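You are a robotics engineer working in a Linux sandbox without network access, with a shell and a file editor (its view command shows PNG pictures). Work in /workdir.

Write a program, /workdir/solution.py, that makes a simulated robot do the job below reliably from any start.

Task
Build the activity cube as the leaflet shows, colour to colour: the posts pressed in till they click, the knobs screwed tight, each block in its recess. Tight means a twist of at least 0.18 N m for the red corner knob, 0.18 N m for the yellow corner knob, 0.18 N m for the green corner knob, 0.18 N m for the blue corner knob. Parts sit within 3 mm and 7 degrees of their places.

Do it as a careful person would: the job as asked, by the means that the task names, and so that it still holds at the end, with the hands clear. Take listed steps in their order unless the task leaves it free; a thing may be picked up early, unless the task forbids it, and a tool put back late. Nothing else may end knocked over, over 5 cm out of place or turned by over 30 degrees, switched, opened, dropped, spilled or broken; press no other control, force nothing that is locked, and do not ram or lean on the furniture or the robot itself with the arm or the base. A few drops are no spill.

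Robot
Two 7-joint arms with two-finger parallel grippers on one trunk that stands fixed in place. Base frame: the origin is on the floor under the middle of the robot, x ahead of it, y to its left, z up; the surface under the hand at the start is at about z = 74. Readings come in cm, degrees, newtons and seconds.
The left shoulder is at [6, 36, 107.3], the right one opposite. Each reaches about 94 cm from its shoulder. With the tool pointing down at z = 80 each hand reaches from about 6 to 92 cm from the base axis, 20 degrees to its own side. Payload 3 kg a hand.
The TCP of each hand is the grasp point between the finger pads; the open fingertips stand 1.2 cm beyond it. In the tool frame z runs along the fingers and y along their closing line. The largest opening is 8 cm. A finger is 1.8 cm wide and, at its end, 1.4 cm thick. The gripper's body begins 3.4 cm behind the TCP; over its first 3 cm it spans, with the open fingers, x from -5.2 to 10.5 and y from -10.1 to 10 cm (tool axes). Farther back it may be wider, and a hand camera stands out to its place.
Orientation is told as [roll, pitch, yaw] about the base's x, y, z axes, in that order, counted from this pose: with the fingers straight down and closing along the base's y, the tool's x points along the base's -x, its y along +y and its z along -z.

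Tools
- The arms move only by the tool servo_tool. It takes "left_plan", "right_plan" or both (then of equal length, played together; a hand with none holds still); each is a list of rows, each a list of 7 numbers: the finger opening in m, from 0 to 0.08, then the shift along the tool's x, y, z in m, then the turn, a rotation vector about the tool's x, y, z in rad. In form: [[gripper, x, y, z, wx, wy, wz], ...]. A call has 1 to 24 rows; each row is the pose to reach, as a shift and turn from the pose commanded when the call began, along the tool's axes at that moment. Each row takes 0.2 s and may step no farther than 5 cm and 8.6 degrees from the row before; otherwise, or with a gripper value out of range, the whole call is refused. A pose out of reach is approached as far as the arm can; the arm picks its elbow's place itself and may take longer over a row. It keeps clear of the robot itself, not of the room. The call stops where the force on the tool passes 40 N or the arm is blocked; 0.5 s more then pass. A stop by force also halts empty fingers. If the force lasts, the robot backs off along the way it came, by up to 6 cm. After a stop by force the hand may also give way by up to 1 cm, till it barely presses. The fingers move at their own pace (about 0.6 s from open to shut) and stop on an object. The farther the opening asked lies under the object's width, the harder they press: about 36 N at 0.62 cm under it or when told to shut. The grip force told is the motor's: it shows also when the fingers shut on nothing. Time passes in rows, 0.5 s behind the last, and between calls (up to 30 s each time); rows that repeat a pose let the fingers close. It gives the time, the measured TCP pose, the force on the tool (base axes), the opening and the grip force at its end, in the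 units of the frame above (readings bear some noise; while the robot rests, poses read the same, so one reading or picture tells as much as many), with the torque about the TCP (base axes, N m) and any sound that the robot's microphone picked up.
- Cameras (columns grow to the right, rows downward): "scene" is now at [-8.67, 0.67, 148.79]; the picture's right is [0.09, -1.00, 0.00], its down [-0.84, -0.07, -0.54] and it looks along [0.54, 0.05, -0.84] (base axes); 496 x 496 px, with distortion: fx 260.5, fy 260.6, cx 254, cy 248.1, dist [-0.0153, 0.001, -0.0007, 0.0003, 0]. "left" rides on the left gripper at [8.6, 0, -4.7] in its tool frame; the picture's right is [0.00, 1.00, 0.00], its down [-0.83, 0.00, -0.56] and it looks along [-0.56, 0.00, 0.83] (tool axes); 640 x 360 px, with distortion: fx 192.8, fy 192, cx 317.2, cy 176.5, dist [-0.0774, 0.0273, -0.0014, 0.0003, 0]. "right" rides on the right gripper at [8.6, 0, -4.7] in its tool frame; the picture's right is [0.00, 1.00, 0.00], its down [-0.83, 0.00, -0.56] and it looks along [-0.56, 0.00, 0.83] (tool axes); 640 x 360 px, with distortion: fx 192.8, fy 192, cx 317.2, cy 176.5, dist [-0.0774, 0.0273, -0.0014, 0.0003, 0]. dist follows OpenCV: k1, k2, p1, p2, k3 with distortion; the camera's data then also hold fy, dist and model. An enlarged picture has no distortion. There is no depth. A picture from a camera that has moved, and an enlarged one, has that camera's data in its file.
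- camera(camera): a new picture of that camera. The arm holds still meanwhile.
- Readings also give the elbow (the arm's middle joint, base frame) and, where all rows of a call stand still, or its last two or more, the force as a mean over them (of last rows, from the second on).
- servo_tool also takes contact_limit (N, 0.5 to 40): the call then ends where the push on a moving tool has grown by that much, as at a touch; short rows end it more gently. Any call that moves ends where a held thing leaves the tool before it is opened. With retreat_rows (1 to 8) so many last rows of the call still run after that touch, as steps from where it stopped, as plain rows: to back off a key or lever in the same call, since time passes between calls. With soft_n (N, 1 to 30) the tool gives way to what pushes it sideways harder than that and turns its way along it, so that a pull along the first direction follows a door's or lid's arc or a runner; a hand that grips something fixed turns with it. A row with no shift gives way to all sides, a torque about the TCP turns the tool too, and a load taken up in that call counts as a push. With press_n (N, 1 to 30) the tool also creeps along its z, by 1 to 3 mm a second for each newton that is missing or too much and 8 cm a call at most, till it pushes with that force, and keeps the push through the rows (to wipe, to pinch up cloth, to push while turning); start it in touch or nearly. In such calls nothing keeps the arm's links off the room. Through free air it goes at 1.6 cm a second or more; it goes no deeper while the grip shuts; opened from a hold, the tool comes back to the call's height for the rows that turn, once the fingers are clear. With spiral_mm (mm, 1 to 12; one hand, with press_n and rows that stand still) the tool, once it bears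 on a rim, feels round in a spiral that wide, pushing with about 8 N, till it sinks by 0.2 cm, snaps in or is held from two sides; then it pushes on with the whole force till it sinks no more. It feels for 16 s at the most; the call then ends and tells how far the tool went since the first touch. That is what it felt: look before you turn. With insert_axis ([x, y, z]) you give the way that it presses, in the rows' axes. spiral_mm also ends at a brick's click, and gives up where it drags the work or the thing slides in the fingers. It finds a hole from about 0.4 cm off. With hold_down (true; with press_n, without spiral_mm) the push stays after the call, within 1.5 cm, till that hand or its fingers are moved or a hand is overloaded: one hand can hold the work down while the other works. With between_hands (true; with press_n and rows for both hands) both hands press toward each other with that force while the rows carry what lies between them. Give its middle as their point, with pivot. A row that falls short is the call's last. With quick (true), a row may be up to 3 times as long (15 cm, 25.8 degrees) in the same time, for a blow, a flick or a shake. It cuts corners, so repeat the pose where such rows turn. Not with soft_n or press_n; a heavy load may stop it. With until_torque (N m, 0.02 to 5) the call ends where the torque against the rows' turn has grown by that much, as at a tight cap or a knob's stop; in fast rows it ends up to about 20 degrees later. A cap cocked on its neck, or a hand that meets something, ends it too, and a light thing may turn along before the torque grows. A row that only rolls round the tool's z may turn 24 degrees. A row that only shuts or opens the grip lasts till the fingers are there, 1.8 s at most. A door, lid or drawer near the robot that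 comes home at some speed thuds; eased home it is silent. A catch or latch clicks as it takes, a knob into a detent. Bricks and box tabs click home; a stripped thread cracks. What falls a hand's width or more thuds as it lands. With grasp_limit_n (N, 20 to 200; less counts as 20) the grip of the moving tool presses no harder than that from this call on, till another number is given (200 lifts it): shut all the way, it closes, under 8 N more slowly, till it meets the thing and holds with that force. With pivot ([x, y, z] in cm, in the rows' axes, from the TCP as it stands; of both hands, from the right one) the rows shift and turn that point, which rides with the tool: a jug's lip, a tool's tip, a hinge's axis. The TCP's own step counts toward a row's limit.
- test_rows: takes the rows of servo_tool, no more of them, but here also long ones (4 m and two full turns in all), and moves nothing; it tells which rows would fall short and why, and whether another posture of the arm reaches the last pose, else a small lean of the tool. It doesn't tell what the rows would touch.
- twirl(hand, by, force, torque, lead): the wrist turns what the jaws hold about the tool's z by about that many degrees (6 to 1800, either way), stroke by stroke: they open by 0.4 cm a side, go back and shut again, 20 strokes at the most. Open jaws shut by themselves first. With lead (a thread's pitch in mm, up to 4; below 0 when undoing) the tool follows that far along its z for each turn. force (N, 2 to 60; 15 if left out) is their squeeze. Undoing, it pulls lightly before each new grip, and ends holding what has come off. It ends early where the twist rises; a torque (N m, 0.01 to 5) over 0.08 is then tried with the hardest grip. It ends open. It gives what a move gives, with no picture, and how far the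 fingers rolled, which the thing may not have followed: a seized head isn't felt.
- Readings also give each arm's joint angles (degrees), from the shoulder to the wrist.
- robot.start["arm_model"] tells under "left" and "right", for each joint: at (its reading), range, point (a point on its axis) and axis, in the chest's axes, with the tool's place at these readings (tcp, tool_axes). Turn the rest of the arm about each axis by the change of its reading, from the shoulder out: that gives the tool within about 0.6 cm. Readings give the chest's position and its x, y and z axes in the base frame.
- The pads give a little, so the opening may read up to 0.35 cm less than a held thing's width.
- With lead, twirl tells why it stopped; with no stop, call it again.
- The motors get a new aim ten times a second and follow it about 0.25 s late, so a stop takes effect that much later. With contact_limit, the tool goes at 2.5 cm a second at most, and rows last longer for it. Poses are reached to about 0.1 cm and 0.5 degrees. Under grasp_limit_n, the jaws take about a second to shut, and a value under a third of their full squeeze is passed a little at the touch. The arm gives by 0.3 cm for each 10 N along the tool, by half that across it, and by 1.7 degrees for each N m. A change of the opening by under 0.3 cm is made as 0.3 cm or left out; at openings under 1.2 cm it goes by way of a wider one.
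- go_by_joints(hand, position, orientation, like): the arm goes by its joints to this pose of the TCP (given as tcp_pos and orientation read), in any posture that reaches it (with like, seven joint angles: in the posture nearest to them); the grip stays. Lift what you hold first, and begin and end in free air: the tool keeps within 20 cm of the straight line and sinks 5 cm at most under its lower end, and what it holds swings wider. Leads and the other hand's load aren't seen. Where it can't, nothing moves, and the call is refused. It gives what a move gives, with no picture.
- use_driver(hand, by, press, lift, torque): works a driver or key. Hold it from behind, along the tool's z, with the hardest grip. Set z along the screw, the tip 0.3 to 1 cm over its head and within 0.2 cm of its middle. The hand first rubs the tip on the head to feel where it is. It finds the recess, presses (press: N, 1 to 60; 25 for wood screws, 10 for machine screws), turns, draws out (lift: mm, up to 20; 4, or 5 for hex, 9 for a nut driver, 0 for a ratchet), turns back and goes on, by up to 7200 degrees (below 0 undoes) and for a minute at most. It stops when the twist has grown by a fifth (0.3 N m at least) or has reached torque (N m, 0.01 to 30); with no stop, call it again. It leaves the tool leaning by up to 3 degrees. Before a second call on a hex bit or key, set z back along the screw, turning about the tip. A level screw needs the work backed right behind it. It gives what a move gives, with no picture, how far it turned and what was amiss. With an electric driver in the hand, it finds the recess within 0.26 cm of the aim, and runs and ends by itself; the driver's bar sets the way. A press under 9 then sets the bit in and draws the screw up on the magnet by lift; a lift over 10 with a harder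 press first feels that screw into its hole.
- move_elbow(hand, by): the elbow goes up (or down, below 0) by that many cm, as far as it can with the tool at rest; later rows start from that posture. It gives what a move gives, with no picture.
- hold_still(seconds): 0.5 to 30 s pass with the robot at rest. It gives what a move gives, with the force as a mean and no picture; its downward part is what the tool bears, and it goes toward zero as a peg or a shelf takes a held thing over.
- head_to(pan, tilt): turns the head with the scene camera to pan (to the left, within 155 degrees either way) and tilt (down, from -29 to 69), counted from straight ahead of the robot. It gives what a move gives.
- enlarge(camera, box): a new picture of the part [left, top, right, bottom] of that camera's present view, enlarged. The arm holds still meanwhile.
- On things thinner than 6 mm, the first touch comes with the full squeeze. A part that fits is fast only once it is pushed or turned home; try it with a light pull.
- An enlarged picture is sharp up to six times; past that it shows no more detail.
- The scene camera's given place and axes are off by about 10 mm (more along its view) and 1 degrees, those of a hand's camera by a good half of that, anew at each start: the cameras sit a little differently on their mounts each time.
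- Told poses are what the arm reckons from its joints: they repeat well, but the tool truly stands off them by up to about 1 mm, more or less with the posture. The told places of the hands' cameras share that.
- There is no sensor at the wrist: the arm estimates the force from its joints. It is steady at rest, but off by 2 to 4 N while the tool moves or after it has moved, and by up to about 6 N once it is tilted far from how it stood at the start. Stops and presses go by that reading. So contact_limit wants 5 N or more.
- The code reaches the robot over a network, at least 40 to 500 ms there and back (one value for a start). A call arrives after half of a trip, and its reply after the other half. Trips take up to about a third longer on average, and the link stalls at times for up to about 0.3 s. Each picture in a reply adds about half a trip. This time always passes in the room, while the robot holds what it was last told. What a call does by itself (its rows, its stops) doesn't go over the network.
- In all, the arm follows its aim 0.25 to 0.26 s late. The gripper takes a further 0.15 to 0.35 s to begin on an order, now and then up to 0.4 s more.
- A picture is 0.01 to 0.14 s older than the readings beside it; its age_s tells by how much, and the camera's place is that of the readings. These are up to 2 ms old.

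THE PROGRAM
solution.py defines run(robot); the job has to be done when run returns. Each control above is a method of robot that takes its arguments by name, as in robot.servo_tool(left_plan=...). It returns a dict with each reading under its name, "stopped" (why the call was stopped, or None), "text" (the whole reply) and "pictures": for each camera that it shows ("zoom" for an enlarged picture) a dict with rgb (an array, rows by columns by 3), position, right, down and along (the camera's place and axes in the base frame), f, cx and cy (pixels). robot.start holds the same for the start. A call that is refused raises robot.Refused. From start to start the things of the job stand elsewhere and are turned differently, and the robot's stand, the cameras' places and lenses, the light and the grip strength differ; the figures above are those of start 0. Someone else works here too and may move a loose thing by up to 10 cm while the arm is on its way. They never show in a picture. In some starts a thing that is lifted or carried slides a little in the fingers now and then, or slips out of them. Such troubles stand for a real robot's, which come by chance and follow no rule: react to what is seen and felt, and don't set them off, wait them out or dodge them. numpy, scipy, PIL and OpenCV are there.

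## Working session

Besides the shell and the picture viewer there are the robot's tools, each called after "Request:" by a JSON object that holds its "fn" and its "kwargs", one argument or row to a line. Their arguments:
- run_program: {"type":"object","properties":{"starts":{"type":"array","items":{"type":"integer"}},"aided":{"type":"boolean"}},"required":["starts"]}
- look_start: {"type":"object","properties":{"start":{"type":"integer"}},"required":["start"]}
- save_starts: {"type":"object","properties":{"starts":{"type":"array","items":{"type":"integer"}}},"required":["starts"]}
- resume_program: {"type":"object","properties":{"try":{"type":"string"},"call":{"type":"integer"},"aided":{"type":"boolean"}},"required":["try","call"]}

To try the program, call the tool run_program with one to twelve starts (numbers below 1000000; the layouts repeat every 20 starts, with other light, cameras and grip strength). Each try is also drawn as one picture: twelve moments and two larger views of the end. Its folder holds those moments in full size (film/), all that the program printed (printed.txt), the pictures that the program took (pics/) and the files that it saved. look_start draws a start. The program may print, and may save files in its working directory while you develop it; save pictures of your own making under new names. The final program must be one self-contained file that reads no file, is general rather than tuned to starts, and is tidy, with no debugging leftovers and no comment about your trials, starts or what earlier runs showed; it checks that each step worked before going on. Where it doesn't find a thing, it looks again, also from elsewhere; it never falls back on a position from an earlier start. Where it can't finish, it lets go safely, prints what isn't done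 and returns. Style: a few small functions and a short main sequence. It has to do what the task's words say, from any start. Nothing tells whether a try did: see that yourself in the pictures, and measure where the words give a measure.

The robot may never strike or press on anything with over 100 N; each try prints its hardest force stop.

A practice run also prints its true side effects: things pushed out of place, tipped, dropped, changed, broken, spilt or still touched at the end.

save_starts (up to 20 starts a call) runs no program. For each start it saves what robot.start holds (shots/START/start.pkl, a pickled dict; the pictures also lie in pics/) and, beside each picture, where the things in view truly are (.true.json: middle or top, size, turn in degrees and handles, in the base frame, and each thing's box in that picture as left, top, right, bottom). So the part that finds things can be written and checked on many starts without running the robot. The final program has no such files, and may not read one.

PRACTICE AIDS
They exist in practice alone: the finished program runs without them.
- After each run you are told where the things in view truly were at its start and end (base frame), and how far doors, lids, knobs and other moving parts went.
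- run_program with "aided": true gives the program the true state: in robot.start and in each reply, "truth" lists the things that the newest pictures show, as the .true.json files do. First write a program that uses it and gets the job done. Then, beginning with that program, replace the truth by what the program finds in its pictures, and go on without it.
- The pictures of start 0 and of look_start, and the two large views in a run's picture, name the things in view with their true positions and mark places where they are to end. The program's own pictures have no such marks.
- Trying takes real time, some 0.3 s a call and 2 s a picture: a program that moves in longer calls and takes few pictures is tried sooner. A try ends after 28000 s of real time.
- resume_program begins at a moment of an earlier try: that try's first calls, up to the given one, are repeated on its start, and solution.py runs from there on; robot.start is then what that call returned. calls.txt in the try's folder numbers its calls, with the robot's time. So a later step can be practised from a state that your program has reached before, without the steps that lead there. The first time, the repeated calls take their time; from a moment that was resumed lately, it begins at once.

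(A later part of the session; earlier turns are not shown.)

```bash
cd /workdir; sed -n 1,480p cube.py
```

```text
"""Builds the activity cube: posts, panels, lid, knobs and blocks, in the leaflet's order.

Every part is a few coloured convex bodies. It is found roughly by the head camera, then exactly by laying its
outline on the pictures of the hand that takes it. Lengths are in cm, angles in degrees, poses are 4 x 4.
"""
from contextlib import suppress

import cv2
import numpy as np
from numpy.linalg import inv, norm
from scipy.ndimage import gaussian_filter1d
from scipy.optimize import least_squares
from scipy.spatial import ConvexHull
from scipy.spatial.transform import Rotation


class Setback(Exception):
    """A step did not work; it may be tried again."""


def require(condition, trouble):
    if not condition:
        raise Setback(trouble)


# ---------------------------------------------------------------- poses

def frame(x=0.0, y=0.0, z=0.0, yaw=0.0, pitch=0.0, roll=0.0):
    pose = np.eye(4)
    pose[:3, :3] = Rotation.from_euler("xyz", [roll, pitch, yaw], degrees=True).as_matrix()
    pose[:3, 3] = x, y, z
    return pose


def tool(*place, **named):
    """A tool pose; without turns the fingers point down and close along y."""
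    return frame(*place, **named) @ np.diag([-1.0, 1.0, -1.0, 1.0])


def nudge(step):
    """The pose of a shift and a rotation vector."""
    pose = frame(*step[:3])
    pose[:3, :3] = Rotation.from_rotvec(step[3:6], degrees=True).as_matrix()
    return pose


def step_of(pose):
    return np.r_[pose[:3, 3], Rotation.from_matrix(pose[:3, :3]).as_rotvec(degrees=True)]


def carry(pose, points):
    return np.asarray(points, float) @ pose[:3, :3].T + pose[:3, 3]


def yaw_of(pose):
    return np.degrees(np.arctan2(-pose[0, 1], pose[1, 1]))


def wrap(angle, period=360.0):
    return (angle + period / 2) % period - period / 2


# ---------------------------------------------------------------- shapes: lists of (colour, convex body)

TABLE, TRAY = 74.0, 74.4
CORNERS = {"blue": (1, 1), "green": (1, -1), "yellow": (-1, -1), "red": (-1, 1)}
WOOD = np.array([1.165, 1, 0.815])      # its red, green and blue in a light in which the trays are grey
# For each colour: its hue, how far the hue may stray, and the saturations at which it begins and is full.
COLOURS = {"red": (0, 15, .1, 1), "orange": (25, 11, .35, .9), "wood": (31, 12, 0, .75), "yellow": (47, 10, .15, 1),
           "green": (122, 24, 0, .9), "teal": (186, 17, .1, 1), "blue": (222, 15, .15, 1), "purple": (261, 18, .1, .9),
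           "pink": (328, 22, 0, .8)}


def ring(sides, radius, z, turn=0.0, at=(0.0, 0.0)):
    angle = np.radians(turn + np.arange(sides) * 360 / sides)
    return np.c_[at[0] + radius * np.cos(angle), at[1] + radius * np.sin(angle), np.full(sides, z)]


def prism(sides, levels, turn=0.0):
    return np.vstack([ring(sides, radius, z, turn) for z, radius in levels])


def box(xs, ys, zs):
    return np.array([[x, y, z] for x in xs for y in ys for z in zs], float)


def plate(height, spacing, radius):
    """The base or the lid: a wooden slab with a coloured disc near each corner."""
    slab = np.vstack([ring(16, 1.2, z, at=7.6 * np.array(s)) for s in CORNERS.values() for z in (0, height)])
    return [(c, ring(32, radius, height, at=spacing * np.array(s))) for c, s in CORNERS.items()] + [("wood", slab)]


def moved(shape, pose):
    return [(colour, carry(pose, body)) for colour, body in shape]


def bodies(shape, pose):
    return [carry(pose, body) for _, body in shape]


def flat(body):
    return np.linalg.matrix_rank(body - body[0], 1e-6) < 3


def blocked(eye, points, body):
    """Which points lie in or behind the convex body, seen from the eye."""
    if flat(body):
        return np.zeros(len(points), bool)
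    planes = ConvexHull(body).equations
    start = planes[:, :3] @ eye + planes[:, 3] + 0.03
    rate = (points - eye) @ planes[:, :3].T
    cut = -start / np.where(np.abs(rate) < 1e-9, 1e-9, rate)
    return np.where(rate < 0, cut, 0).max(1) < np.where(rate >= 0, cut, 1).min(1).clip(None, 1)


# ---------------------------------------------------------------- seeing

def camera_pose(picture):
    pose = frame(*picture["position"])
    axes = np.array([picture["right"], picture["down"], picture["along"]]).T
    pose[:3, :3] = Rotation.from_matrix(axes).as_matrix()
    return pose


class View:
    """An enlarged picture, with its camera's pose corrected by `fix` and its colours by `gain`."""

    def __init__(self, picture, fix, gain=1):
        self.rgb = np.float32(picture["rgb"] * gain)
        self.glare = np.clip((np.float32(picture["rgb"].max(2)) - 235) / 20, 0, 1)
        self.told = camera_pose(picture)
        self.pose = self.told @ fix
        self.f, self.centre = picture["f"], np.array([picture["cx"], picture["cy"]]) - 0.5
        self.hsv = cv2.cvtColor(cv2.GaussianBlur(self.rgb, (0, 0), 0.8) / 255, cv2.COLOR_RGB2HSV)
        self.tints = {}

    def project(self, points, pose=None):
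        local = carry(inv(self.pose if pose is None else pose), points)
        depth = np.maximum(local[..., 2], 0.5)
        return self.centre + self.f * local[..., :2] / depth[..., None], depth

    def ground(self, pixels, z):
        rays = np.c_[(pixels - self.centre) / self.f, np.ones(len(pixels))] @ self.pose[:3, :3].T
        return self.pose[:3, 3] + rays * ((z - self.pose[2, 3]) / np.minimum(rays[:, 2:], -1e-3))

    def tint(self, colour):
        """How much each pixel is of this colour, 0 to 1."""
        if colour not in self.tints:
            (hue, saturation, value), (middle, spread, pale, full) = self.hsv.transpose(2, 0, 1), COLOURS[colour]
            if colour == "wood":
                saturation = np.minimum(saturation, 2.1 - 3 * saturation)
            near = np.exp(-0.5 * (wrap(hue - middle) / (spread + 8 * self.glare)) ** 4)
            self.tints[colour] = np.float32(near * ((saturation - pale) / (full - pale)).clip(0) * (8 * value).clip(0, 1))
        return self.tints[colour]

    def shows(self, pixels, margin=2):
        return np.all((pixels > margin) & (pixels < np.array(self.rgb.shape[1::-1]) - 1 - margin), axis=-1)


def sample(image, pixels):
    pixels = pixels.astype(np.float32)
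    return cv2.remap(image, pixels[..., 0], pixels[..., 1], cv2.INTER_LINEAR, borderMode=cv2.BORDER_REPLICATE)


def hull_of(view, points):
    pixels = view.project(points)[0]
    return pixels, cv2.convexHull(pixels.astype(np.float32), returnPoints=False)[:, 0]


def covered(polygon, pixels):
    edges = np.roll(polygon, -1, 0) - polygon
    to = pixels[:, None] - polygon
    return np.all(edges[:, 0] * to[..., 1] - edges[:, 1] * to[..., 0] > 0, axis=1)


def facing(view, shape, pose):
    """The shape without the flat faces that are seen edge-on or hidden by its own colourless bodies."""
    eye = carry(inv(pose), view.pose[:3, 3])

    def shown(face):
        middle = face.mean(0)
        steep = abs(np.linalg.svd(face - middle)[2][2] @ (eye - middle)) > 0.12 * norm(eye - middle)
        return steep and not any(blocked(eye, middle[None], body)[0] for colour, body in shape if colour is None)

    return [(colour, body) for colour, body in shape if not flat(body) or shown(body)]


def outline(view, shape, pose, hidden):
    """For each body: its colour, points on its visible outline, their outward directions, pixels and weights."""
    shape = facing(view, shape, pose)
    placed = bodies(shape, pose)
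    hulls = [hull_of(view, body) for body in placed]
    for k, (colour, body) in enumerate(shape):
        if colour is None:
            continue
        pixels, order = hulls[k]
        points, normals, weights = [], [], []
        for a, b in zip(order, np.roll(order, -1)):
            edge = pixels[b] - pixels[a]
            length = norm(edge) + 1e-9
            count = int(np.clip(length / 4, 1, 60))
            points.append(body[a] + (np.arange(count)[:, None] + 0.5) / count * (body[b] - body[a]))
            normals.append(np.tile([edge[1] / length, -edge[0] / length], (count, 1)))
            weights += [min(1, 4 / count)] * count
        points, normals, weights = np.vstack(points), np.vstack(normals), np.array(weights)
        at, depth = view.project(carry(pose, points))
        keep = view.shows(at, 5) & (depth > 2)
        for other, (corners, around) in enumerate(hulls):
            if other != k and shape[other][0] == colour:
                keep &= ~covered(corners[around], at + 3 * normals) & ~covered(corners[around], at + 0.4 * normals)
        for other in [b for b, (tone, _) in zip(placed, shape) if tone != colour] + list(hidden):
            if keep.any():
                keep[keep] = ~blocked(view.pose[:3, 3], carry(pose, points[keep]), other)
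        if keep.any():
            yield colour, points[keep], normals[keep], at[keep], weights[keep]


def trace(view, shape, pose, reach, hidden=()):
    """Where the picture shows the outline, within `reach` cm: rows of model point, normal, pixel, found, weight."""
    marks = [np.zeros((0, 9))]
    for colour, points, normals, at, weights in outline(view, shape, pose, hidden):
        span = int(np.clip(reach * view.f / view.project(carry(pose, points))[1].mean(), 3, 80))
        steps = np.arange(-span - 4, span + 5)
        tint = sample(view.tint(colour), at[:, None] + steps[:, None] * normals[:, None])
        drop = -gaussian_filter1d(tint, 1.0, axis=1, order=1)[:, 4:-4]
        best = (drop * np.exp(-0.5 * (steps[4:-4] / span) ** 2)).argmax(1)
        rows = np.arange(len(best))
        inner, outer = tint[rows, best + 1], tint[rows, best + 7]
        found = (inner - outer > 0.12) & (outer < 0.65 * inner)
        at = at + (best - span)[:, None] * normals
        for _ in range(3):
            strip = sample(view.rgb, at[:, None] + np.arange(-3, 4.1, 0.5)[:, None] * normals[:, None])
            inside, outside = strip[:, :2].mean(1), strip[:, -3:].mean(1) + 1
            own = inside - outside * ((inside * outside).sum(1) / (outside ** 2).sum(1))[:, None]
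            share = np.einsum("nkc,nc->nk", strip[:, 1:12], own) / ((own ** 2).sum(1)[:, None] + 1)
            at = at + (0.5 * np.clip(share, 0, 1).sum(1) - 2.75)[:, None] * normals
        marks.append(np.c_[points, normals, at, found, weights])
    return np.vstack(marks)


def misfit(view, marks, pose, camera=None):
    """How far each mark lies off the model's outline, in cm."""
    pixels, depth = view.project(carry(pose, marks[:, :3]), camera)
    return ((pixels - marks[:, 5:7]) * marks[:, 3:5]).sum(1) * depth / view.f


def adjust(errors, weights, slack, scale):
    """Robust least squares; `slack` is how far each unknown may be expected to go, 0 for not at all."""
    slack = np.asarray(slack, float)
    free = slack > 0

    def spread(x):
        full = np.zeros(len(slack))
        full[free] = x * slack[free]
        return full

    def cost(x):
        e = errors(spread(x)) / scale
        return np.r_[np.sign(e) * np.sqrt(np.log1p(e * e) * weights * min(1, 60 / weights.sum())), x]

    return spread(least_squares(cost, np.zeros(free.sum()), max_nfev=30).x)


STANDING = (1, 1, 0, 0, 0, 20)


def fit(view, shape, guess, slack=STANDING, hidden=(), reach=0.6):
    """The pose that lays the shape's outline on the picture, and the share of the outline that agrees."""
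    pose = guess
    for span in (reach, reach / 2, 0.15, 0.1):
        marks = trace(view, shape, pose, span, hidden)
        good = marks[marks[:, 7] > 0]
        if len(good) < 12:
            return guess, 0.0
        step = adjust(lambda x: misfit(view, good, guess @ nudge(x)) + x[6], good[:, 8], (*slack, 0.02), span / 4)
        pose = guess @ nudge(step)
    close = 0.03 + view.project(pose[:3, 3])[1] / view.f
    return pose, float(good[np.abs(misfit(view, good, pose) + step[6]) < close, 8].sum() / marks[:, 8].sum())


def search(view, shape, guess, radius, turn):
    """Rough poses within `radius` and `turn` of the guess, with their scores, by correlation in a top view."""
    points = np.vstack(bodies([b for b in shape if b[0]], guess))
    colours = {colour for colour, _ in shape} - {None, "wood"}
    extent = norm(points[:, :2] - guess[:2, 3], axis=1).max()
    cell, z = (0.2 if extent * radius < 50 else 0.4), points[:, 2].mean()
    count = int(turn / min(15, 50 / extent))
    poses = [frame(*guess[:3, 3], yaw) @ frame(*-guess[:3, 3]) @ guess for yaw in np.linspace(-turn, turn, 2 * count + 1)]
    shadows = [[(colour, view.ground(view.project(carry(pose, body))[0], z)[:, :2] - guess[:2, 3])
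                for colour, body in facing(view, shape, pose) if colour in colours] for pose in poses]
    half = int(min(25, max([1] + [np.abs(corners).max() for shadow in shadows for _, corners in shadow])) / cell) + 6
    span = int(radius / cell)
    line = np.arange(-half - span, half + span + 1) * cell
    grid = np.stack([*np.meshgrid(line + guess[0, 3], line + guess[1, 3]), np.full((len(line),) * 2, z)], -1)
    pixels = view.project(grid)[0]
    tops = {c: np.float32(np.minimum(sample(view.tint(c), pixels), 0.6) * view.shows(pixels)) for c in colours}
    scores, areas = np.zeros((len(poses), 2 * span + 1, 2 * span + 1), np.float32), np.ones(len(poses))
    for k, shadow in enumerate(shadows):
        for colour in dict(shadow):
            mask = np.zeros((2 * half + 1,) * 2, np.uint8)
            for tone, corners in shadow:
                if tone == colour:
                    cv2.fillConvexPoly(mask, cv2.convexHull(np.int32((corners / cell + half) * 8)), 1, shift=3)
            rim = cv2.dilate(mask, np.ones((3, 3)), iterations=round(0.8 / cell)) - mask
            template = np.float32(mask / max(1, mask.sum()) - rim / max(1, rim.sum()))
            scores[k] += cv2.matchTemplate(tops[colour], template, cv2.TM_CCORR) / len(tops)
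            areas[k] += mask.sum()
    scores *= (areas / areas.max())[:, None, None] ** 0.75
    best = scores.max(0)
    for _ in range(3):
        row, column = np.unravel_index(best.argmax(), best.shape)
        yield frame((column - span) * cell, (row - span) * cell) @ poses[scores[:, row, column].argmax()], best[row, column]
        cv2.circle(best, (int(column), int(row)), int(2 / cell), -1.0, -1)


def seek(view, shape, guess, radius, turn, slack=STANDING, hidden=()):
    """Search, then fit: the pose and the share of its outline that agrees."""
    best = guess, 0.0
    for rough, _ in search(view, shape, guess, radius, turn):
        for yaw, reach in ((0, 0.6), (0, 1.4), (-0.6 * turn, 0.6), (0.6 * turn, 0.6)):
            if best[1] < 0.8:
                best = max(best, fit(view, shape, rough @ frame(yaw=yaw), slack, hidden, reach), key=lambda f: f[1])
    return best


def likeliest(cameras, shape, period, z, possible):
    """The best pose of the shape anywhere on the table, from one camera for each half of it; or None."""
    found = []
    for camera, side in zip(cameras, (1, -1)):
        view = camera.look([(None, box((26, 84), (0, 52 * side), (TABLE, TABLE + 10)))], frame(), 4)
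        for x, y, _ in box((41, 69), (13 * side, 39 * side), (0,)):
            found += [(score, pose, camera) for pose, score in search(view, shape, frame(x, y, z), 15, period / 2)
                      if score > 0.04 and possible(view, pose)]
    best = 0.0, None
    for score, rough, camera in sorted(found, key=lambda f: -f[0])[:6]:
        if score > best[0]:
            view = camera.look(shape, rough, 4)
            rough, score = next(search(view, shape, rough, 2, min(15, period / 2)))
            pose, share = fit(view, shape, rough)
            if score > 0.06 and possible(view, pose) and score * share > best[0]:
                best = score * share, pose
    return best[1]


def lift_between(sightings):
    """How much higher than assumed a thing stands, from its poses in two views."""
    (first, one), (second, other) = [(pose[:3, 3], pose[:3, 3] + (0, 0, 1.2) - view.pose[:3, 3])
                                     for view, pose in sightings]
    parallax = one[:2] / one[2] - other[:2] / other[2]
    return parallax @ (second - first)[:2] / (parallax @ parallax)


# ---------------------------------------------------------------- the robot

SHOULDER = np.array([6, 36, 107.3])     # the left one
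WRIST_BACK, WRIST_IN = 20.7, 8.8        # from the TCP to the wrist joint: along the fingers, and toward the shoulder
FOLDED = 21.9                           # the wrist comes no nearer to the shoulder
REACH = 77.5                            # from a shoulder, with the fingers down and some room to spare
CLEAR = 90.0                            # over the top of everything but the leaflet
HAND = np.vstack([box((-3.2, 3.2), np.linspace(-10, 10, 5), (-3.4,)), box((-5.2, 7, 10.5), (-4, 4), (-3.4,))])


class Eye:
    """What carries a camera. `told` is where the robot says that the camera is."""

    def __init__(self, robot, camera, lens):
        self.robot, self.camera, self.lens = robot, camera, lens
        self.fix, self.gain = np.eye(4), np.array([1, 1, 1.12])

    def look(self, shape, pose, margin=1.0):
        """An enlarged picture of the shape, with a margin round it."""
        local, lens = carry(inv(self.told @ self.fix), np.vstack(bodies(shape, pose))), self.lens
        rays = np.vstack([(local[:, :2] + d) / np.maximum(local[:, 2:], 2) for d in (-margin, margin)]).clip(-1.8, 1.8)
        square = (rays ** 2).sum(1, keepdims=True).clip(0, 2)
        bent = rays * (1 + lens["dist"][0] * square + lens["dist"][1] * square ** 2)
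        size = np.array(lens["rgb"].shape[1::-1])
        pixels = (bent * lens["f"] + [lens["cx"], lens["cy"]]).clip(0, size)
        half = size * np.clip((np.ptp(pixels, axis=0) / size).max(), 1 / 6, 0.9) / 2
        middle = np.clip((pixels.min(0) + pixels.max(0)) / 2, half, size - half)
        window = np.r_[middle - half, middle + half].round().astype(int).tolist()
        return View(self.robot.enlarge(camera=self.camera, box=window)["pictures"]["zoom"], self.fix, self.gain)

    def balance(self, view, base):
        """Sets the colours right by the bare wood of the base."""
        spots = view.project(carry(base, box(range(-2, 3), (-6, -2, 0, 2, 6), (2,))))[0]
        wood = np.median(sample(view.rgb, spots[None])[0], axis=0) / self.gain + 1
        self.gain = np.clip(WOOD * wood[1] / wood, (0.88, 1, 1.03), (1.07, 1, 1.25))


class Head(Eye):
    """The scene camera, which overlooks the table."""

    def __init__(self, robot):
        robot.head_to(pan=0, tilt=50)
        super().__init__(robot, "scene", robot.camera(camera="scene")["pictures"]["scene"])
        self.told = camera_pose(self.lens)

    def agree(self, seen, true):
        """Corrects the camera's pose by one thing whose pose is known better."""
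        self.fix = inv(self.told) @ true @ inv(seen) @ self.told @ self.fix


class Arm(Eye):
    """One arm with its gripper and camera."""

    def __init__(self, robot, side):
        super().__init__(robot, side, robot.start["pictures"][side])
        self.side, self.sign, self.reply = side, 1 if side == "left" else -1, robot.start
        self.easy_yaw, self.mount = -50 * self.sign, inv(self.pose) @ camera_pose(self.lens)
        self.opening, self.holding, self.parked, self.clicked = 8.0, None, False, False

    @property
    def told(self):
        return self.pose @ self.mount

    @property
    def pose(self):
        return tool(*self.reply[self.side + "_tcp_pos"], *self.reply[self.side + "_orientation"][::-1])

    @property
    def width(self):
        return self.reply[self.side + "_width"]

    def call(self, name, **arguments):
        try:
            self.reply, self.parked = getattr(self.robot, name)(**arguments), False
        except self.robot.Refused as refusal:
            raise Setback(f"the robot refused a move: {refusal}") from None
        self.clicked |= "snap" in self.reply["text"]
        stopped = self.reply["stopped"] or ""
        if self.holding and ("left the tool" in stopped or self.width < self.holding - 0.45):
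            self.holding = None
            raise Setback("it slipped out of the fingers")
        return stopped

    def play(self, steps, **options):
        rows = [[self.opening / 100, *(s[:3] / 100), *np.radians(s[3:])] for s in steps]
        return self.call("servo_tool", **{self.side + "_plan": np.array(rows).tolist()}, **options)

    def leaned(self, pose):
        """The pose, leaned outward about the TCP where the arm could not fold tightly enough for it."""
        offset = pose[:3, 3] - SHOULDER * (1, self.sign, 1)
        hinge = np.array([-offset[1], offset[0], 0]) / norm(offset[:2])
        for lean in np.arange(0, 25, 0.5):
            turn = Rotation.from_rotvec(lean * hinge, degrees=True)
            along = turn.apply(pose[:3, 2])
            if norm(offset - WRIST_BACK * along + WRIST_IN * np.cross(hinge, along)) > FOLDED:
                break
        return nudge([*pose[:3, 3], *lean * hinge]) @ frame(*-pose[:3, 3]) @ pose

    def go(self, target, stride=4.0, rest=2, **options):
        """Straight to the pose. Only a move with a contact limit may end early; then it tells so."""
        target = self.leaned(target)
        for _ in range(8):
            step = step_of(inv(self.pose) @ target)
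            count = int(max(1, np.ceil(norm(step[:3]) / stride), np.ceil(norm(step[3:]) / 8)))
            stopped = self.play([step * min(1, (k + 1) / count) for k in range(count + rest)][:24], **options)
            require(not stopped or "contact_limit" in options, "the arm was stopped on its way: " + stopped)
            if stopped or count + rest <= 24:
                break
        require(stopped or norm(target[:3, 3] - self.pose[:3, 3]) < 3, "the place is out of reach")
        return bool(stopped)

    def settle(self, target, tip):
        """Goes to the pose and corrects till the point `tip` of the tool is there."""
        self.go(target)
        for _ in range(3):
            off = carry(target, tip) - carry(self.pose, tip)
            if norm(off[:2]) < 0.04:
                return
            self.go(frame(*0.8 * off) @ self.pose)
        require(norm(off) < 0.3, "the place is out of reach")

    def lower(self, by, stride, limit):
        """Down till it touches something; tells whether it did."""
        return self.go(frame(z=-by) @ self.pose, stride, rest=1, contact_limit=limit)

    def rise(self, height, slack=0.5):
        if self.pose[2, 3] < height - slack:
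            self.go(frame(z=height - self.pose[2, 3]) @ self.pose, 1.5 if self.holding else 4, rest=0)
```

```bash
cd /workdir; sed -n 480,1000p cube.py
```

```text
            self.go(frame(z=height - self.pose[2, 3]) @ self.pose, 1.5 if self.holding else 4, rest=0)

    def travel(self, target, height):
        """Up to the height, across, and down to the pose, turning the wrist the way it has room."""
        self.rise(height)
        if abs(wrap(yaw_of(self.pose) - self.easy_yaw) - wrap(yaw_of(target) - self.easy_yaw)) > 170:
            self.go(tool(*self.pose[:3, 3], self.easy_yaw), rest=0)
        if target[2, 3] < height - 0.5:
            self.go(frame(z=height - target[2, 3]) @ target, rest=0)
        self.go(target)

    def park(self):
        """Out of the head camera's way, and back to the upright posture that the arm drifts from as it works."""
        if not self.parked:
            place = [42, 45 * self.sign, 105]
            self.travel(tool(*place), 100)
            with suppress(Setback):
                self.call("go_by_joints", hand=self.side, position=place, orientation=[0, 0, 0],
                          like=[14 * self.sign, -30, 0, 152, 0, 58, 14 * self.sign])
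        self.parked = True

    def grip(self, opening, **options):
        self.opening, self.holding = opening, None
        return self.play([np.zeros(6)] * 4, **options)

    def take(self, width):
        self.grip(0)
        require(abs(self.width - width) < 0.3, "the fingers did not close on it")
        self.holding, self.clicked = width, False

    def insert(self, held, there, depth, play, spirals):
        """Lowers the held thing into its place; tells whether it went home.

        If it meets the rim, it is pushed once for each of `spirals`, feeling round by that many mm."""
        def gap():
            return (inv(there) @ self.pose @ held)[2, 3]

        self.settle(there @ frame(z=depth + 0.4) @ inv(held), held[:3, 3])
        touched = self.lower(gap() + 1.3, 0.12, 8)
        for spiral in spirals:
            if gap() > play:
                self.play([np.zeros(6)] * 5, press_n=8, **({"spiral_mm": spiral} if spiral else {}))
                if play < gap() < depth - 0.8:
                    self.lower(gap() + 1.3, 0.12, 8)
        return touched and -0.9 < gap() < play and norm((inv(there) @ self.pose @ held)[:2, 3]) < 0.55

    def twirl(self, by, lead, **options):
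        """Turns what stands between the fingers; tells whether the twist stopped it, and how far it went."""
        width, self.holding = self.holding or self.opening - 1.5, None
        stopped = self.call("twirl", hand=self.side, by=by, lead=lead, **options)
        require(self.width > width - 0.5, "it fell off its thread")
        turned = abs(self.reply["fingers rolled"])
        self.grip(width + 1.5)
        return "twist" in stopped, turned

    def fingers(self):
        """Room round both fingers, where no outline can be trusted."""
        inner = self.width / 2 - 0.1
        return [carry(self.pose, box((-1.05, 1.05), (s * inner, s * (inner + 1.8)), (-4, 1.35))) for s in (-1, 1)]

    def calibrate(self, shape, pose):
        """Finds how the camera really sits on the hand from views of a thing that lies still; returns its pose."""
        seen = []
        for x, y, height, yaw in ((-3, 0, 27, 0), (-1, 9, 17, 0), (-1, -8, 17, 0), (-1, 0, 17, 70), (-7, 0, 17, 0),
                                  (1, 2, 17, -90), (-8, 2, 25, -90), (0, 0, 22, -170), (0, 0, 22, -45)):
            self.go(tool(pose[0, 3] + x, pose[1, 3] + y * self.sign, TABLE + height, yaw * self.sign), rest=3)
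            view = self.look(shape, pose, 1.5 if seen else 4)
            there, share = seek(view, shape, pose, 5, 10, (1, 1, 1, 2, 2, 5))
            require(share > 0.4, "the base is not where it was seen")
            pose = pose if seen else frame(*there[:2, 3], TABLE, yaw_of(there))
            marks = trace(view, shape, there, 0.12)
            seen.append((view, marks[marks[:, 7] > 0][::2]))

        def errors(step):
            return np.concatenate([misfit(v, m, pose @ nudge(step[6:]), v.told @ nudge(step[:6])) for v, m in seen])

        weights = np.concatenate([marks[:, 8] for _, marks in seen])
        step = adjust(errors, weights, (3, 3, 3, 6, 6, 6, 3, 3, 0, 0, 0, 10), 0.05)
        require(np.percentile(np.abs(errors(step)), 85) < 0.1, "the views of the base disagree")
        self.fix = nudge(step[:6])
        self.balance(view, there)
        return pose @ nudge(step[6:])


# ---------------------------------------------------------------- the parts

class Part:
    """shape, grasp: in its own frame, foot at z = 0. seat: in the cube's frame. period: turn that changes nothing."""
    stand_off = (0, 0, 9)       # from the grasp to the first look at it
    last_look = 3.0             # height over the grasp of the last look
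    pick_yaw = place_yaw = 0    # of the right hand, where nothing is in its way; the left one mirrors them
    drift, swivel = 0.04, 0.3   # how far it may sit shifted across the fingers, and turned about them
    pivot = 0                   # and how far it may have swung between them
    play = 0.4                  # it is in if it ends no higher over its seat than this
    spirals = (0, 3, 4)         # how it is helped over the rim of its seat
    loose = True                # it waits in no holder, so it may stand on the tray or beside it

    @property
    def waiting(self):
        """Its shape where it waits on the tray."""
        return getattr(self, "stand", self.shape)

    def fasten(self, arm, there):
        pass

    def added_to(self, model, seat):
        """The cube's model with this part in it."""
        return model + moved(self.shape, seat)


class Post(Part):
    period, width, entry, play, loose = 90, 2.2, 1.2, 0.35, False
    last_look, drift = 5.0, 0
    grasp = tool(z=9.1)

    def __init__(self, colour):
        self.name, self.seat = colour + " post", frame(*6.8 * np.array(CORNERS[colour]), 0.8)
        rib = np.vstack([box((.36, 1.1), (.36, 1.1), (0, 9.13)), box((.52, 1.1), (.52, 1.1), (9.63,))])
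        core, foot = box((-.6, .6), (-.6, .6), (0, 9.63)), box((-1.1, 1.1), (-1.1, 1.1), (0, 1.2))
        self.shape = [(colour, body) for body in [rib * (i, j, 1) for i, j in CORNERS.values()] + [core, foot]]
        self.shape.append((None, prism(8, [(9.63, .5), (12.1, .5)])))
        self.stand = [(colour, np.maximum(body, (-9, -9, 2.1))) for colour, body in self.shape[:5]]
        self.stand += [self.shape[-1], (None, box((-2, 2), (-2, 2), (0, 2.3)))]

    def fasten(self, arm, there):
        for _ in range(2):
            for push in (12, 17, 22, 26, 30, 30):
                if not arm.clicked:
                    arm.play([np.zeros(6)] * 5, press_n=push)
            if not arm.clicked:
                arm.lower(1.5, 0.07, 40)
            if arm.clicked:
                return
            arm.grip(self.width + 0.8)
            arm.take(self.width)
        raise Setback("it did not click")


class Panel(Part):
    period, width, entry, play, loose = 180, 0.6, 8.5, 1.2, False
    drift, pivot, spirals = 0.3, 4, ()
    stand_off, pick_yaw, place_yaw = (0, -7, 8), 90, 45
    grasp = tool(z=7.5, yaw=90)

    def __init__(self, colour, x, y):
        self.name, self.seat = colour + " panel", frame(6.8 * x, 6.8 * y, 2.0, 90 * y)
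        board = box((-.28, .28), (-6.1, 6.1), (0, 8.4))
        faces = [(colour, box((x,), (-6.07, 6.07), (0.03, 8.37))) for x in (-.28, .28)]
        rims = [("wood", board[side]) for side in (board[:, 2] > 0, board[:, 1] > 0, board[:, 1] < 0)]
        self.shape = faces + rims + [(None, board)]

    def added_to(self, model, seat):
        return model + moved(self.shape[-1:], seat)


class Lid(Part):
    name, period, width, entry, swivel = "lid", 360, 2.35, 2.4, 3
    grasp, seat = tool(z=3.1), frame(z=10.5)
    shape = plate(1.42, 6.8, 1.745) + [(None, prism(12, [(1.4, 1.2), (4, 1.2)]))]

    def added_to(self, model, seat):
        return moved(self.shape, seat)


class Knob(Part):
    period, width, entry, play, spirals = 45, 2.6, 1.0, 0.95, (0,)
    pick_yaw = place_yaw = 90
    grasp = tool(z=1.4)

    def __init__(self, colour):
        self.name, self.seat = colour + " knob", frame(*6.8 * np.array(CORNERS[colour]), 11.92)
        self.shape = [(colour, prism(8, [(0, 1.14), (.22, 1.357), (1.55, 1.357), (1.84, 1.18), (2, .7)], 22.5))]

    def fasten(self, arm, there):
        """Starts it under a light push, and turns it down its six turns till a second try finds it tight too.

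        One that binds much sooner sits askew and is begun again."""
        arm.play([step_of(frame(yaw=max(0, turn))) for turn in range(-30, 140, 10)], press_n=7)
        rolled, stops, lead = 130, 0, 1.25
        for _ in range(10):
            torque, force = (0.3, 15) if rolled < 2600 else (0.25, 40) if rolled < 4200 else (0.2, 40)
            tight, turned = arm.twirl(1800, lead, torque=torque, force=force)
            rolled, lead = rolled + turned, 0.2
            if tight and rolled < 1500:
                rolled, lead = max(0, rolled - arm.twirl(-rolled, -1.25)[1]), 1.25
                continue
            arm.go(tool(*arm.pose[:2, 3], there[2, 3] + 1.5, yaw_of(arm.pose) + 45))
            stops += tight
            if tight and (stops > 1 or arm.twirl(60, lead, torque=0.2, force=40)[0]):
                return
        require(stops, "it did not get tight")


class Block(Part):
    entry, play = 0.8, 0.3

    def __init__(self, colour, sides, radius, x, y):
        self.name, self.seat, self.period = colour + " block", frame(x, y, 11.12), 360 / sides
        turn, inner = 45 * (sides == 4), radius * np.cos(np.pi / sides)
        bevel = radius * (1 - 0.1 / inner)
        self.shape = [(colour, prism(sides, [(0, bevel), (.1, radius), (2.9, radius), (3, bevel)], turn))]
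        if sides == 3:
            self.width, self.grasp = radius + inner, tool((radius - inner) / 2, 0, 2.6, 90)
        else:
            self.width, self.grasp = 2 * inner, tool(z=2.6)
        self.pick_yaw, self.place_yaw = 90, 90 * bool(y)


BASE = plate(2.0, 3.94, 1.11)
PARTS = ([Post(colour) for colour in CORNERS]
         + [Panel("pink", 0, 1), Panel("teal", 1, 0), Panel("purple", 0, -1), Panel("orange", -1, 0), Lid()]
         + [Knob(colour) for colour in CORNERS]
         + [Block("yellow", 6, 1.668, 0, 5), Block("green", 3, 2.086, 4.65, 0),
            Block("blue", 4, 1.904, 0, -5), Block("red", 32, 1.47, -5, 0)])

# ---------------------------------------------------------------- the work

class Bench:
    """The robot, and what it knows of the cube: its pose and what it looks like so far."""

    def __init__(self, robot):
        self.left, self.right = self.arms = Arm(robot, "left"), Arm(robot, "right")
        self.head = Head(robot)
        self.model, self.cube, self.home = BASE, None, None

    def surveys(self, shape, period, z, possible):
        """Likely poses of the shape, each from new pictures: of the head camera, and of the hands' from the sides."""
        for cameras in ([self.head] * 2, [self.head] * 2, self.arms, [self.head] * 2, self.arms):
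            for arm in self.arms:
                arm.park()
            pose = likeliest(cameras, shape, period, z, possible)
            if pose is not None:
                yield pose

    def find_cube(self):
        pose = next(self.surveys(self.model, 360, TABLE, lambda *_: True), None)
        require(pose is not None, "the cube is not to be seen")
        self.cube = pose

    def in_the_open(self, view, pose):
        """Whether what seems to stand there is neither a part of the cube nor a picture on the leaflet behind it."""
        top = np.vstack([body for _, body in self.model])[:, 2].max()
        cube = carry(self.cube, box((-8.8, 8.8), (-8.8, 8.8), (0, top)))
        x, y = pose[:2, 3] - self.home
        return x > -25 and (x < 13 or abs(y) > 25) and not blocked(view.pose[:3, 3], carry(pose, [[0, 0, 1]]), cube)[0]

    def track(self, arm, hidden=()):
        """Measures the cube with this hand's camera; tells whether it was there."""
        view, hidden = arm.look(self.model, self.cube), arm.fingers() + list(hidden)
        guess = frame(*self.cube[:2, 3], TABLE, yaw_of(self.cube))
        pose, share = fit(view, self.model, guess, (1, 1, 0.05, 0, 0, 5), hidden)
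        if share < 0.6:
            pose, share = max((pose, share), seek(view, self.model, guess, 3, 10, hidden=hidden), key=lambda f: f[1])
        if share > 0.45:
            self.cube = pose
        return share > 0.45

    def sight_cube(self, arm):
        """Measures the cube from above with an empty hand, and looks for it first if it has been moved."""
        for _ in range(2):
            (self.left if arm is self.right else self.right).park()
            arm.opening = 8.0
            arm.travel(self.cube @ tool(z=CLEAR + 2.5 - TABLE), CLEAR + 2)
            if self.track(arm):
                return
            self.find_cube()
        raise Setback("the cube cannot be made out")

    def calibrate(self, arm):
        self.find_cube()
        self.head.balance(self.head.look(BASE, self.cube, 2), self.cube)
        seen, self.cube = self.cube, arm.calibrate(BASE, self.cube)
        self.head.agree(seen, self.cube)
        self.home = self.cube[:2, 3]

    def overreach(self):
        """How far the cube has to come nearer for both hands to reach all its corners."""
        posts = carry(self.cube, box((-6.8, 6.8), (-6.8, 6.8), (0,)))
        return (posts[:, 0] - 6 - np.sqrt(REACH ** 2 - (posts[:, 1] + 36) ** 2)).max()

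    def draw_near(self, arm):
        """Slides the bare base toward the robot, with two fingers behind its far edge."""
        for _ in range(4):
            self.sight_cube(arm)
            if self.overreach() < 0.5:
                return
            behind = frame(*self.cube[:3, 3], wrap(yaw_of(self.cube), 90)) @ tool(10.5, 0, 1.8)
            arm.travel(frame(z=3) @ behind, CLEAR - 5)
            require(not arm.lower(3, 0.5, 10), "something is in the way behind the base")
            pull = self.overreach() + 0.3
            arm.go(frame(-pull - 0.8) @ arm.pose, 0.4, contact_limit=20)
            arm.go(frame(1) @ arm.pose)
            self.cube = frame(-pull) @ self.cube
        raise Setback("the base stays out of reach")

    def turned(self, part, pose, yaw, avoid_cube=False):
        """The turns of the part that look alike; first those that give the hand this yaw and room beside the cube."""
        def cost(option):
            hand = option @ part.grasp
            gaps = np.abs(carry(inv(self.cube) @ hand, HAND)[:, :2]).max(1) - 8.8
            return abs(wrap(yaw_of(hand) - yaw)) + 100 * avoid_cube * max(0, 1 - gaps.min())

        return sorted((pose @ frame(yaw=a) for a in np.arange(0, 360, max(part.period, 22.5))), key=cost)


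def locate(bench, part):
    """The arm that is to take the part, its camera's view of it from above, and the part's pose in that view."""
    empty = []

    def possible(view, pose):
        return bench.in_the_open(view, pose) and all(norm(pose[:2, 3] - place) > 1.5 for place in empty)

    for guess in bench.surveys(part.waiting, part.period, TRAY, possible):
        arm = bench.left if guess[1, 3] > bench.cube[1, 3] else bench.right
        arm.opening, pose = part.width + 1.6, guess
        for enough in (0.65, 0.5):
            pose = bench.turned(part, pose, -arm.sign * part.pick_yaw, part.loose)[0]
            arm.travel(pose @ part.grasp @ frame(*np.multiply(part.stand_off, (1, -1, -1))), CLEAR + 2)
            view = arm.look(part.waiting, pose, 4)
            pose, share = seek(view, part.waiting, pose, 4, min(part.period / 2, 60), hidden=arm.fingers())
            if share > enough:
                return arm, view, pose
            if share < 0.25:
                break
        empty.append(guess[:2, 3])
    raise Setback("it is not to be seen")


def reach_for(arm, part, sighting, pose):
    """Takes a last look from close by and lowers the open fingers round the part; its pose, or None if they bump."""
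    hand = pose @ part.grasp
    arm.travel(frame(z=part.last_look) @ hand, arm.pose[2, 3])
    view = arm.look(part.waiting, pose)
    pose, share = fit(view, part.waiting, pose, hidden=arm.fingers())
    if share < 0.55:
        pose, share = max((pose, share), seek(view, part.waiting, pose, 2, 15, hidden=arm.fingers()), key=lambda f: f[1])
    require(share > 0.33, "it is no longer where it was")
    lift = lift_between([sighting, (view, pose)])
    if part.loose and 0.25 < abs(lift) < 2.5:
        sight = pose[:3, 3] + (0, 0, 1.2) - view.pose[:3, 3]
        pose, _ = fit(view, part.waiting, frame(*sight * lift / sight[2]) @ pose, hidden=arm.fingers())
    hand = pose @ part.grasp
    arm.settle(frame(z=2.5) @ hand, (0, 0, 0))
    arm.go(hand, 0.4, rest=1, contact_limit=10)
    return pose if abs(arm.pose[2, 3] - hand[2, 3]) < 0.3 else None


def pick(bench, arm, part, sighting):
    """Takes the part that was sighted; returns its pose as it stood and its pose in the hand."""
    arm.opening, height = part.width + 1.6, arm.pose[2, 3]
    for option in bench.turned(part, sighting[1], -arm.sign * part.pick_yaw, part.loose)[:5]:
        pose = reach_for(arm, part, sighting, option)
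        if pose is not None:
            off = step_of(inv(arm.pose) @ pose @ part.grasp)
            arm.take(part.width)
            return pose, nudge(off * (1, 0, 1, 0, 1, 0)) @ inv(part.grasp)
        arm.rise(height)
    raise Setback("the fingers find no room beside it")


def in_hand(arm, part, held, doubt):
    """The part's pose in the hand as the hand's camera shows it now; it may have slid down between the fingers."""
    view = arm.look(part.shape, arm.pose @ held, 1.5)
    hand = view.told @ inv(arm.mount)
    pose, share = hand, 0.0
    tight = np.array([part.drift, .1, .4, .3, part.pivot, part.swivel])
    for slack in [tight, np.maximum(tight, (.2, 0, 0, 0, 2, 0))][doubt:]:
        for slide in (0, 0.5, 1, 1.5) if share < 0.55 else ():
            found = fit(view, moved(part.shape, held), hand @ frame(z=slide), slack, arm.fingers(), 0.5)
            if found[1] > share + 0.04:
                pose, share = found
    require(share > 0.3, "it cannot be made out in the hand")
    return inv(hand) @ pose @ held


def place(bench, arm, part, held):
    """Sets the held part into its seat; returns the seat in the cube's frame."""
    seat = inv(bench.cube) @ bench.turned(part, bench.cube @ part.seat, -arm.sign * part.place_yaw)[0]
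    aside = frame(*seat[:2, 3] * 0.6 * isinstance(part, Panel), part.entry + 2.5)
    for attempt in range(3):
        arm.travel(bench.cube @ aside @ seat @ inv(held), CLEAR + part.grasp[2, 3])
        if not isinstance(part, Lid) and not bench.track(arm, bodies(part.shape, arm.pose @ held)):
            bench.find_cube()
            continue
        held = in_hand(arm, part, held, attempt == 1)
        if isinstance(part, Panel):
            arm.go(bench.cube @ seat @ frame(z=part.entry + 2.5) @ inv(held), rest=0)
        if arm.insert(held, bench.cube @ seat, part.entry, part.play, part.spirals):
            return seat
    raise Setback("it does not go into its place")


def put_back(arm, part, held, source):
    """Returns the held part to where it was taken, or else sets it down where the hand is."""
    try:
        arm.travel(source @ frame(z=4) @ inv(held), CLEAR + part.grasp[2, 3])
        with suppress(Setback):
            held = in_hand(arm, part, held, False)
        arm.insert(held, source, 2.7, 0.5, (0,) if part.loose else part.spirals)
    except Setback:
        if arm.holding:
            arm.lower(arm.pose[2, 3] - TABLE, 0.3, 8)
    arm.grip(part.width + 1.4)


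def astray(bench, arm, part, seat):
    """Looks at the part that was let go. Gives nothing if it sits in its seat, and else the view and its pose."""
    before, bench.model = bench.model, part.added_to(bench.model, seat)
    for height in (6, 10):
        spot = (bench.cube if isinstance(part, Panel) else bench.cube @ seat)[:2, 3]
        level = (bench.cube @ seat @ part.grasp)[2, 3] + height + 2 * isinstance(part, Panel)
        arm.travel(tool(*spot, level, yaw_of(arm.pose)), level)
        bench.track(arm)
        there = bench.cube @ seat
        view = arm.look(part.shape, there, 1.5)
        hidden = arm.fingers() + ([] if isinstance(part, Lid) else bodies(before, bench.cube))
        pose, share = max((fit(view, part.shape, there @ frame(z=z), (.2, .2, .5, 2, 2, 10), hidden)
                           for z in (0, 0.8)), key=lambda found: found[1])
        off = step_of(inv(there) @ pose)
        if share > 0.45 and np.all(np.abs([*off[:5], wrap(off[5], part.period)]) < (.4, .4, .3, 4, 4, 7)):
            return None
    bench.model = before
    require(share > 0.4, "it is not in its place")
    return view, frame(*pose[:3, 3], yaw_of(pose))


def install(bench, part):
    """Finds the part, takes it to its seat and makes sure that it is in."""
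    if isinstance(part, Lid):
        bench.sight_cube(bench.left)
    arm, *sighting = locate(bench, part)
    for _ in range(3):
        source, held = pick(bench, arm, part, sighting)
        try:
            seat = place(bench, arm, part, held)
            part.fasten(arm, bench.cube @ seat)
        except Setback:
            if arm.holding:
                put_back(arm, part, held, source)
            raise
        arm.grip(part.width + 1.4)
        if isinstance(part, (Post, Knob)):
            bench.model = part.added_to(bench.model, seat)
            return
        sighting = astray(bench, arm, part, seat)
        if not sighting:
            return
    raise Setback("it does not stay in its place")


def persist(bench, step, subject):
    """Does the step, and does it anew after a setback."""
    for attempts_left in (4, 3, 2, 1, 0):
        try:
            return step(subject)
        except Setback as trouble:
            print("Setback:", trouble)
            for arm in bench.arms:
                if not arm.parked:
                    arm.grip(min(8.0, arm.width + 1.4))
            if not attempts_left:
                raise


def build(bench, todo):
    try:
        if bench.cube is None:
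            persist(bench, bench.calibrate, bench.right)
            persist(bench, bench.calibrate, bench.left)
            persist(bench, bench.draw_near, bench.left)
        while todo:
            persist(bench, lambda part: install(bench, part), todo[0])
            todo.pop(0)
    except Setback as trouble:
        print(f"Stopped, as {trouble}. Not done:", ", ".join(part.name for part in todo))
    for arm in bench.arms:
        with suppress(Setback):
            arm.park()


def run(robot):
    build(Bench(robot), list(PARTS))
```

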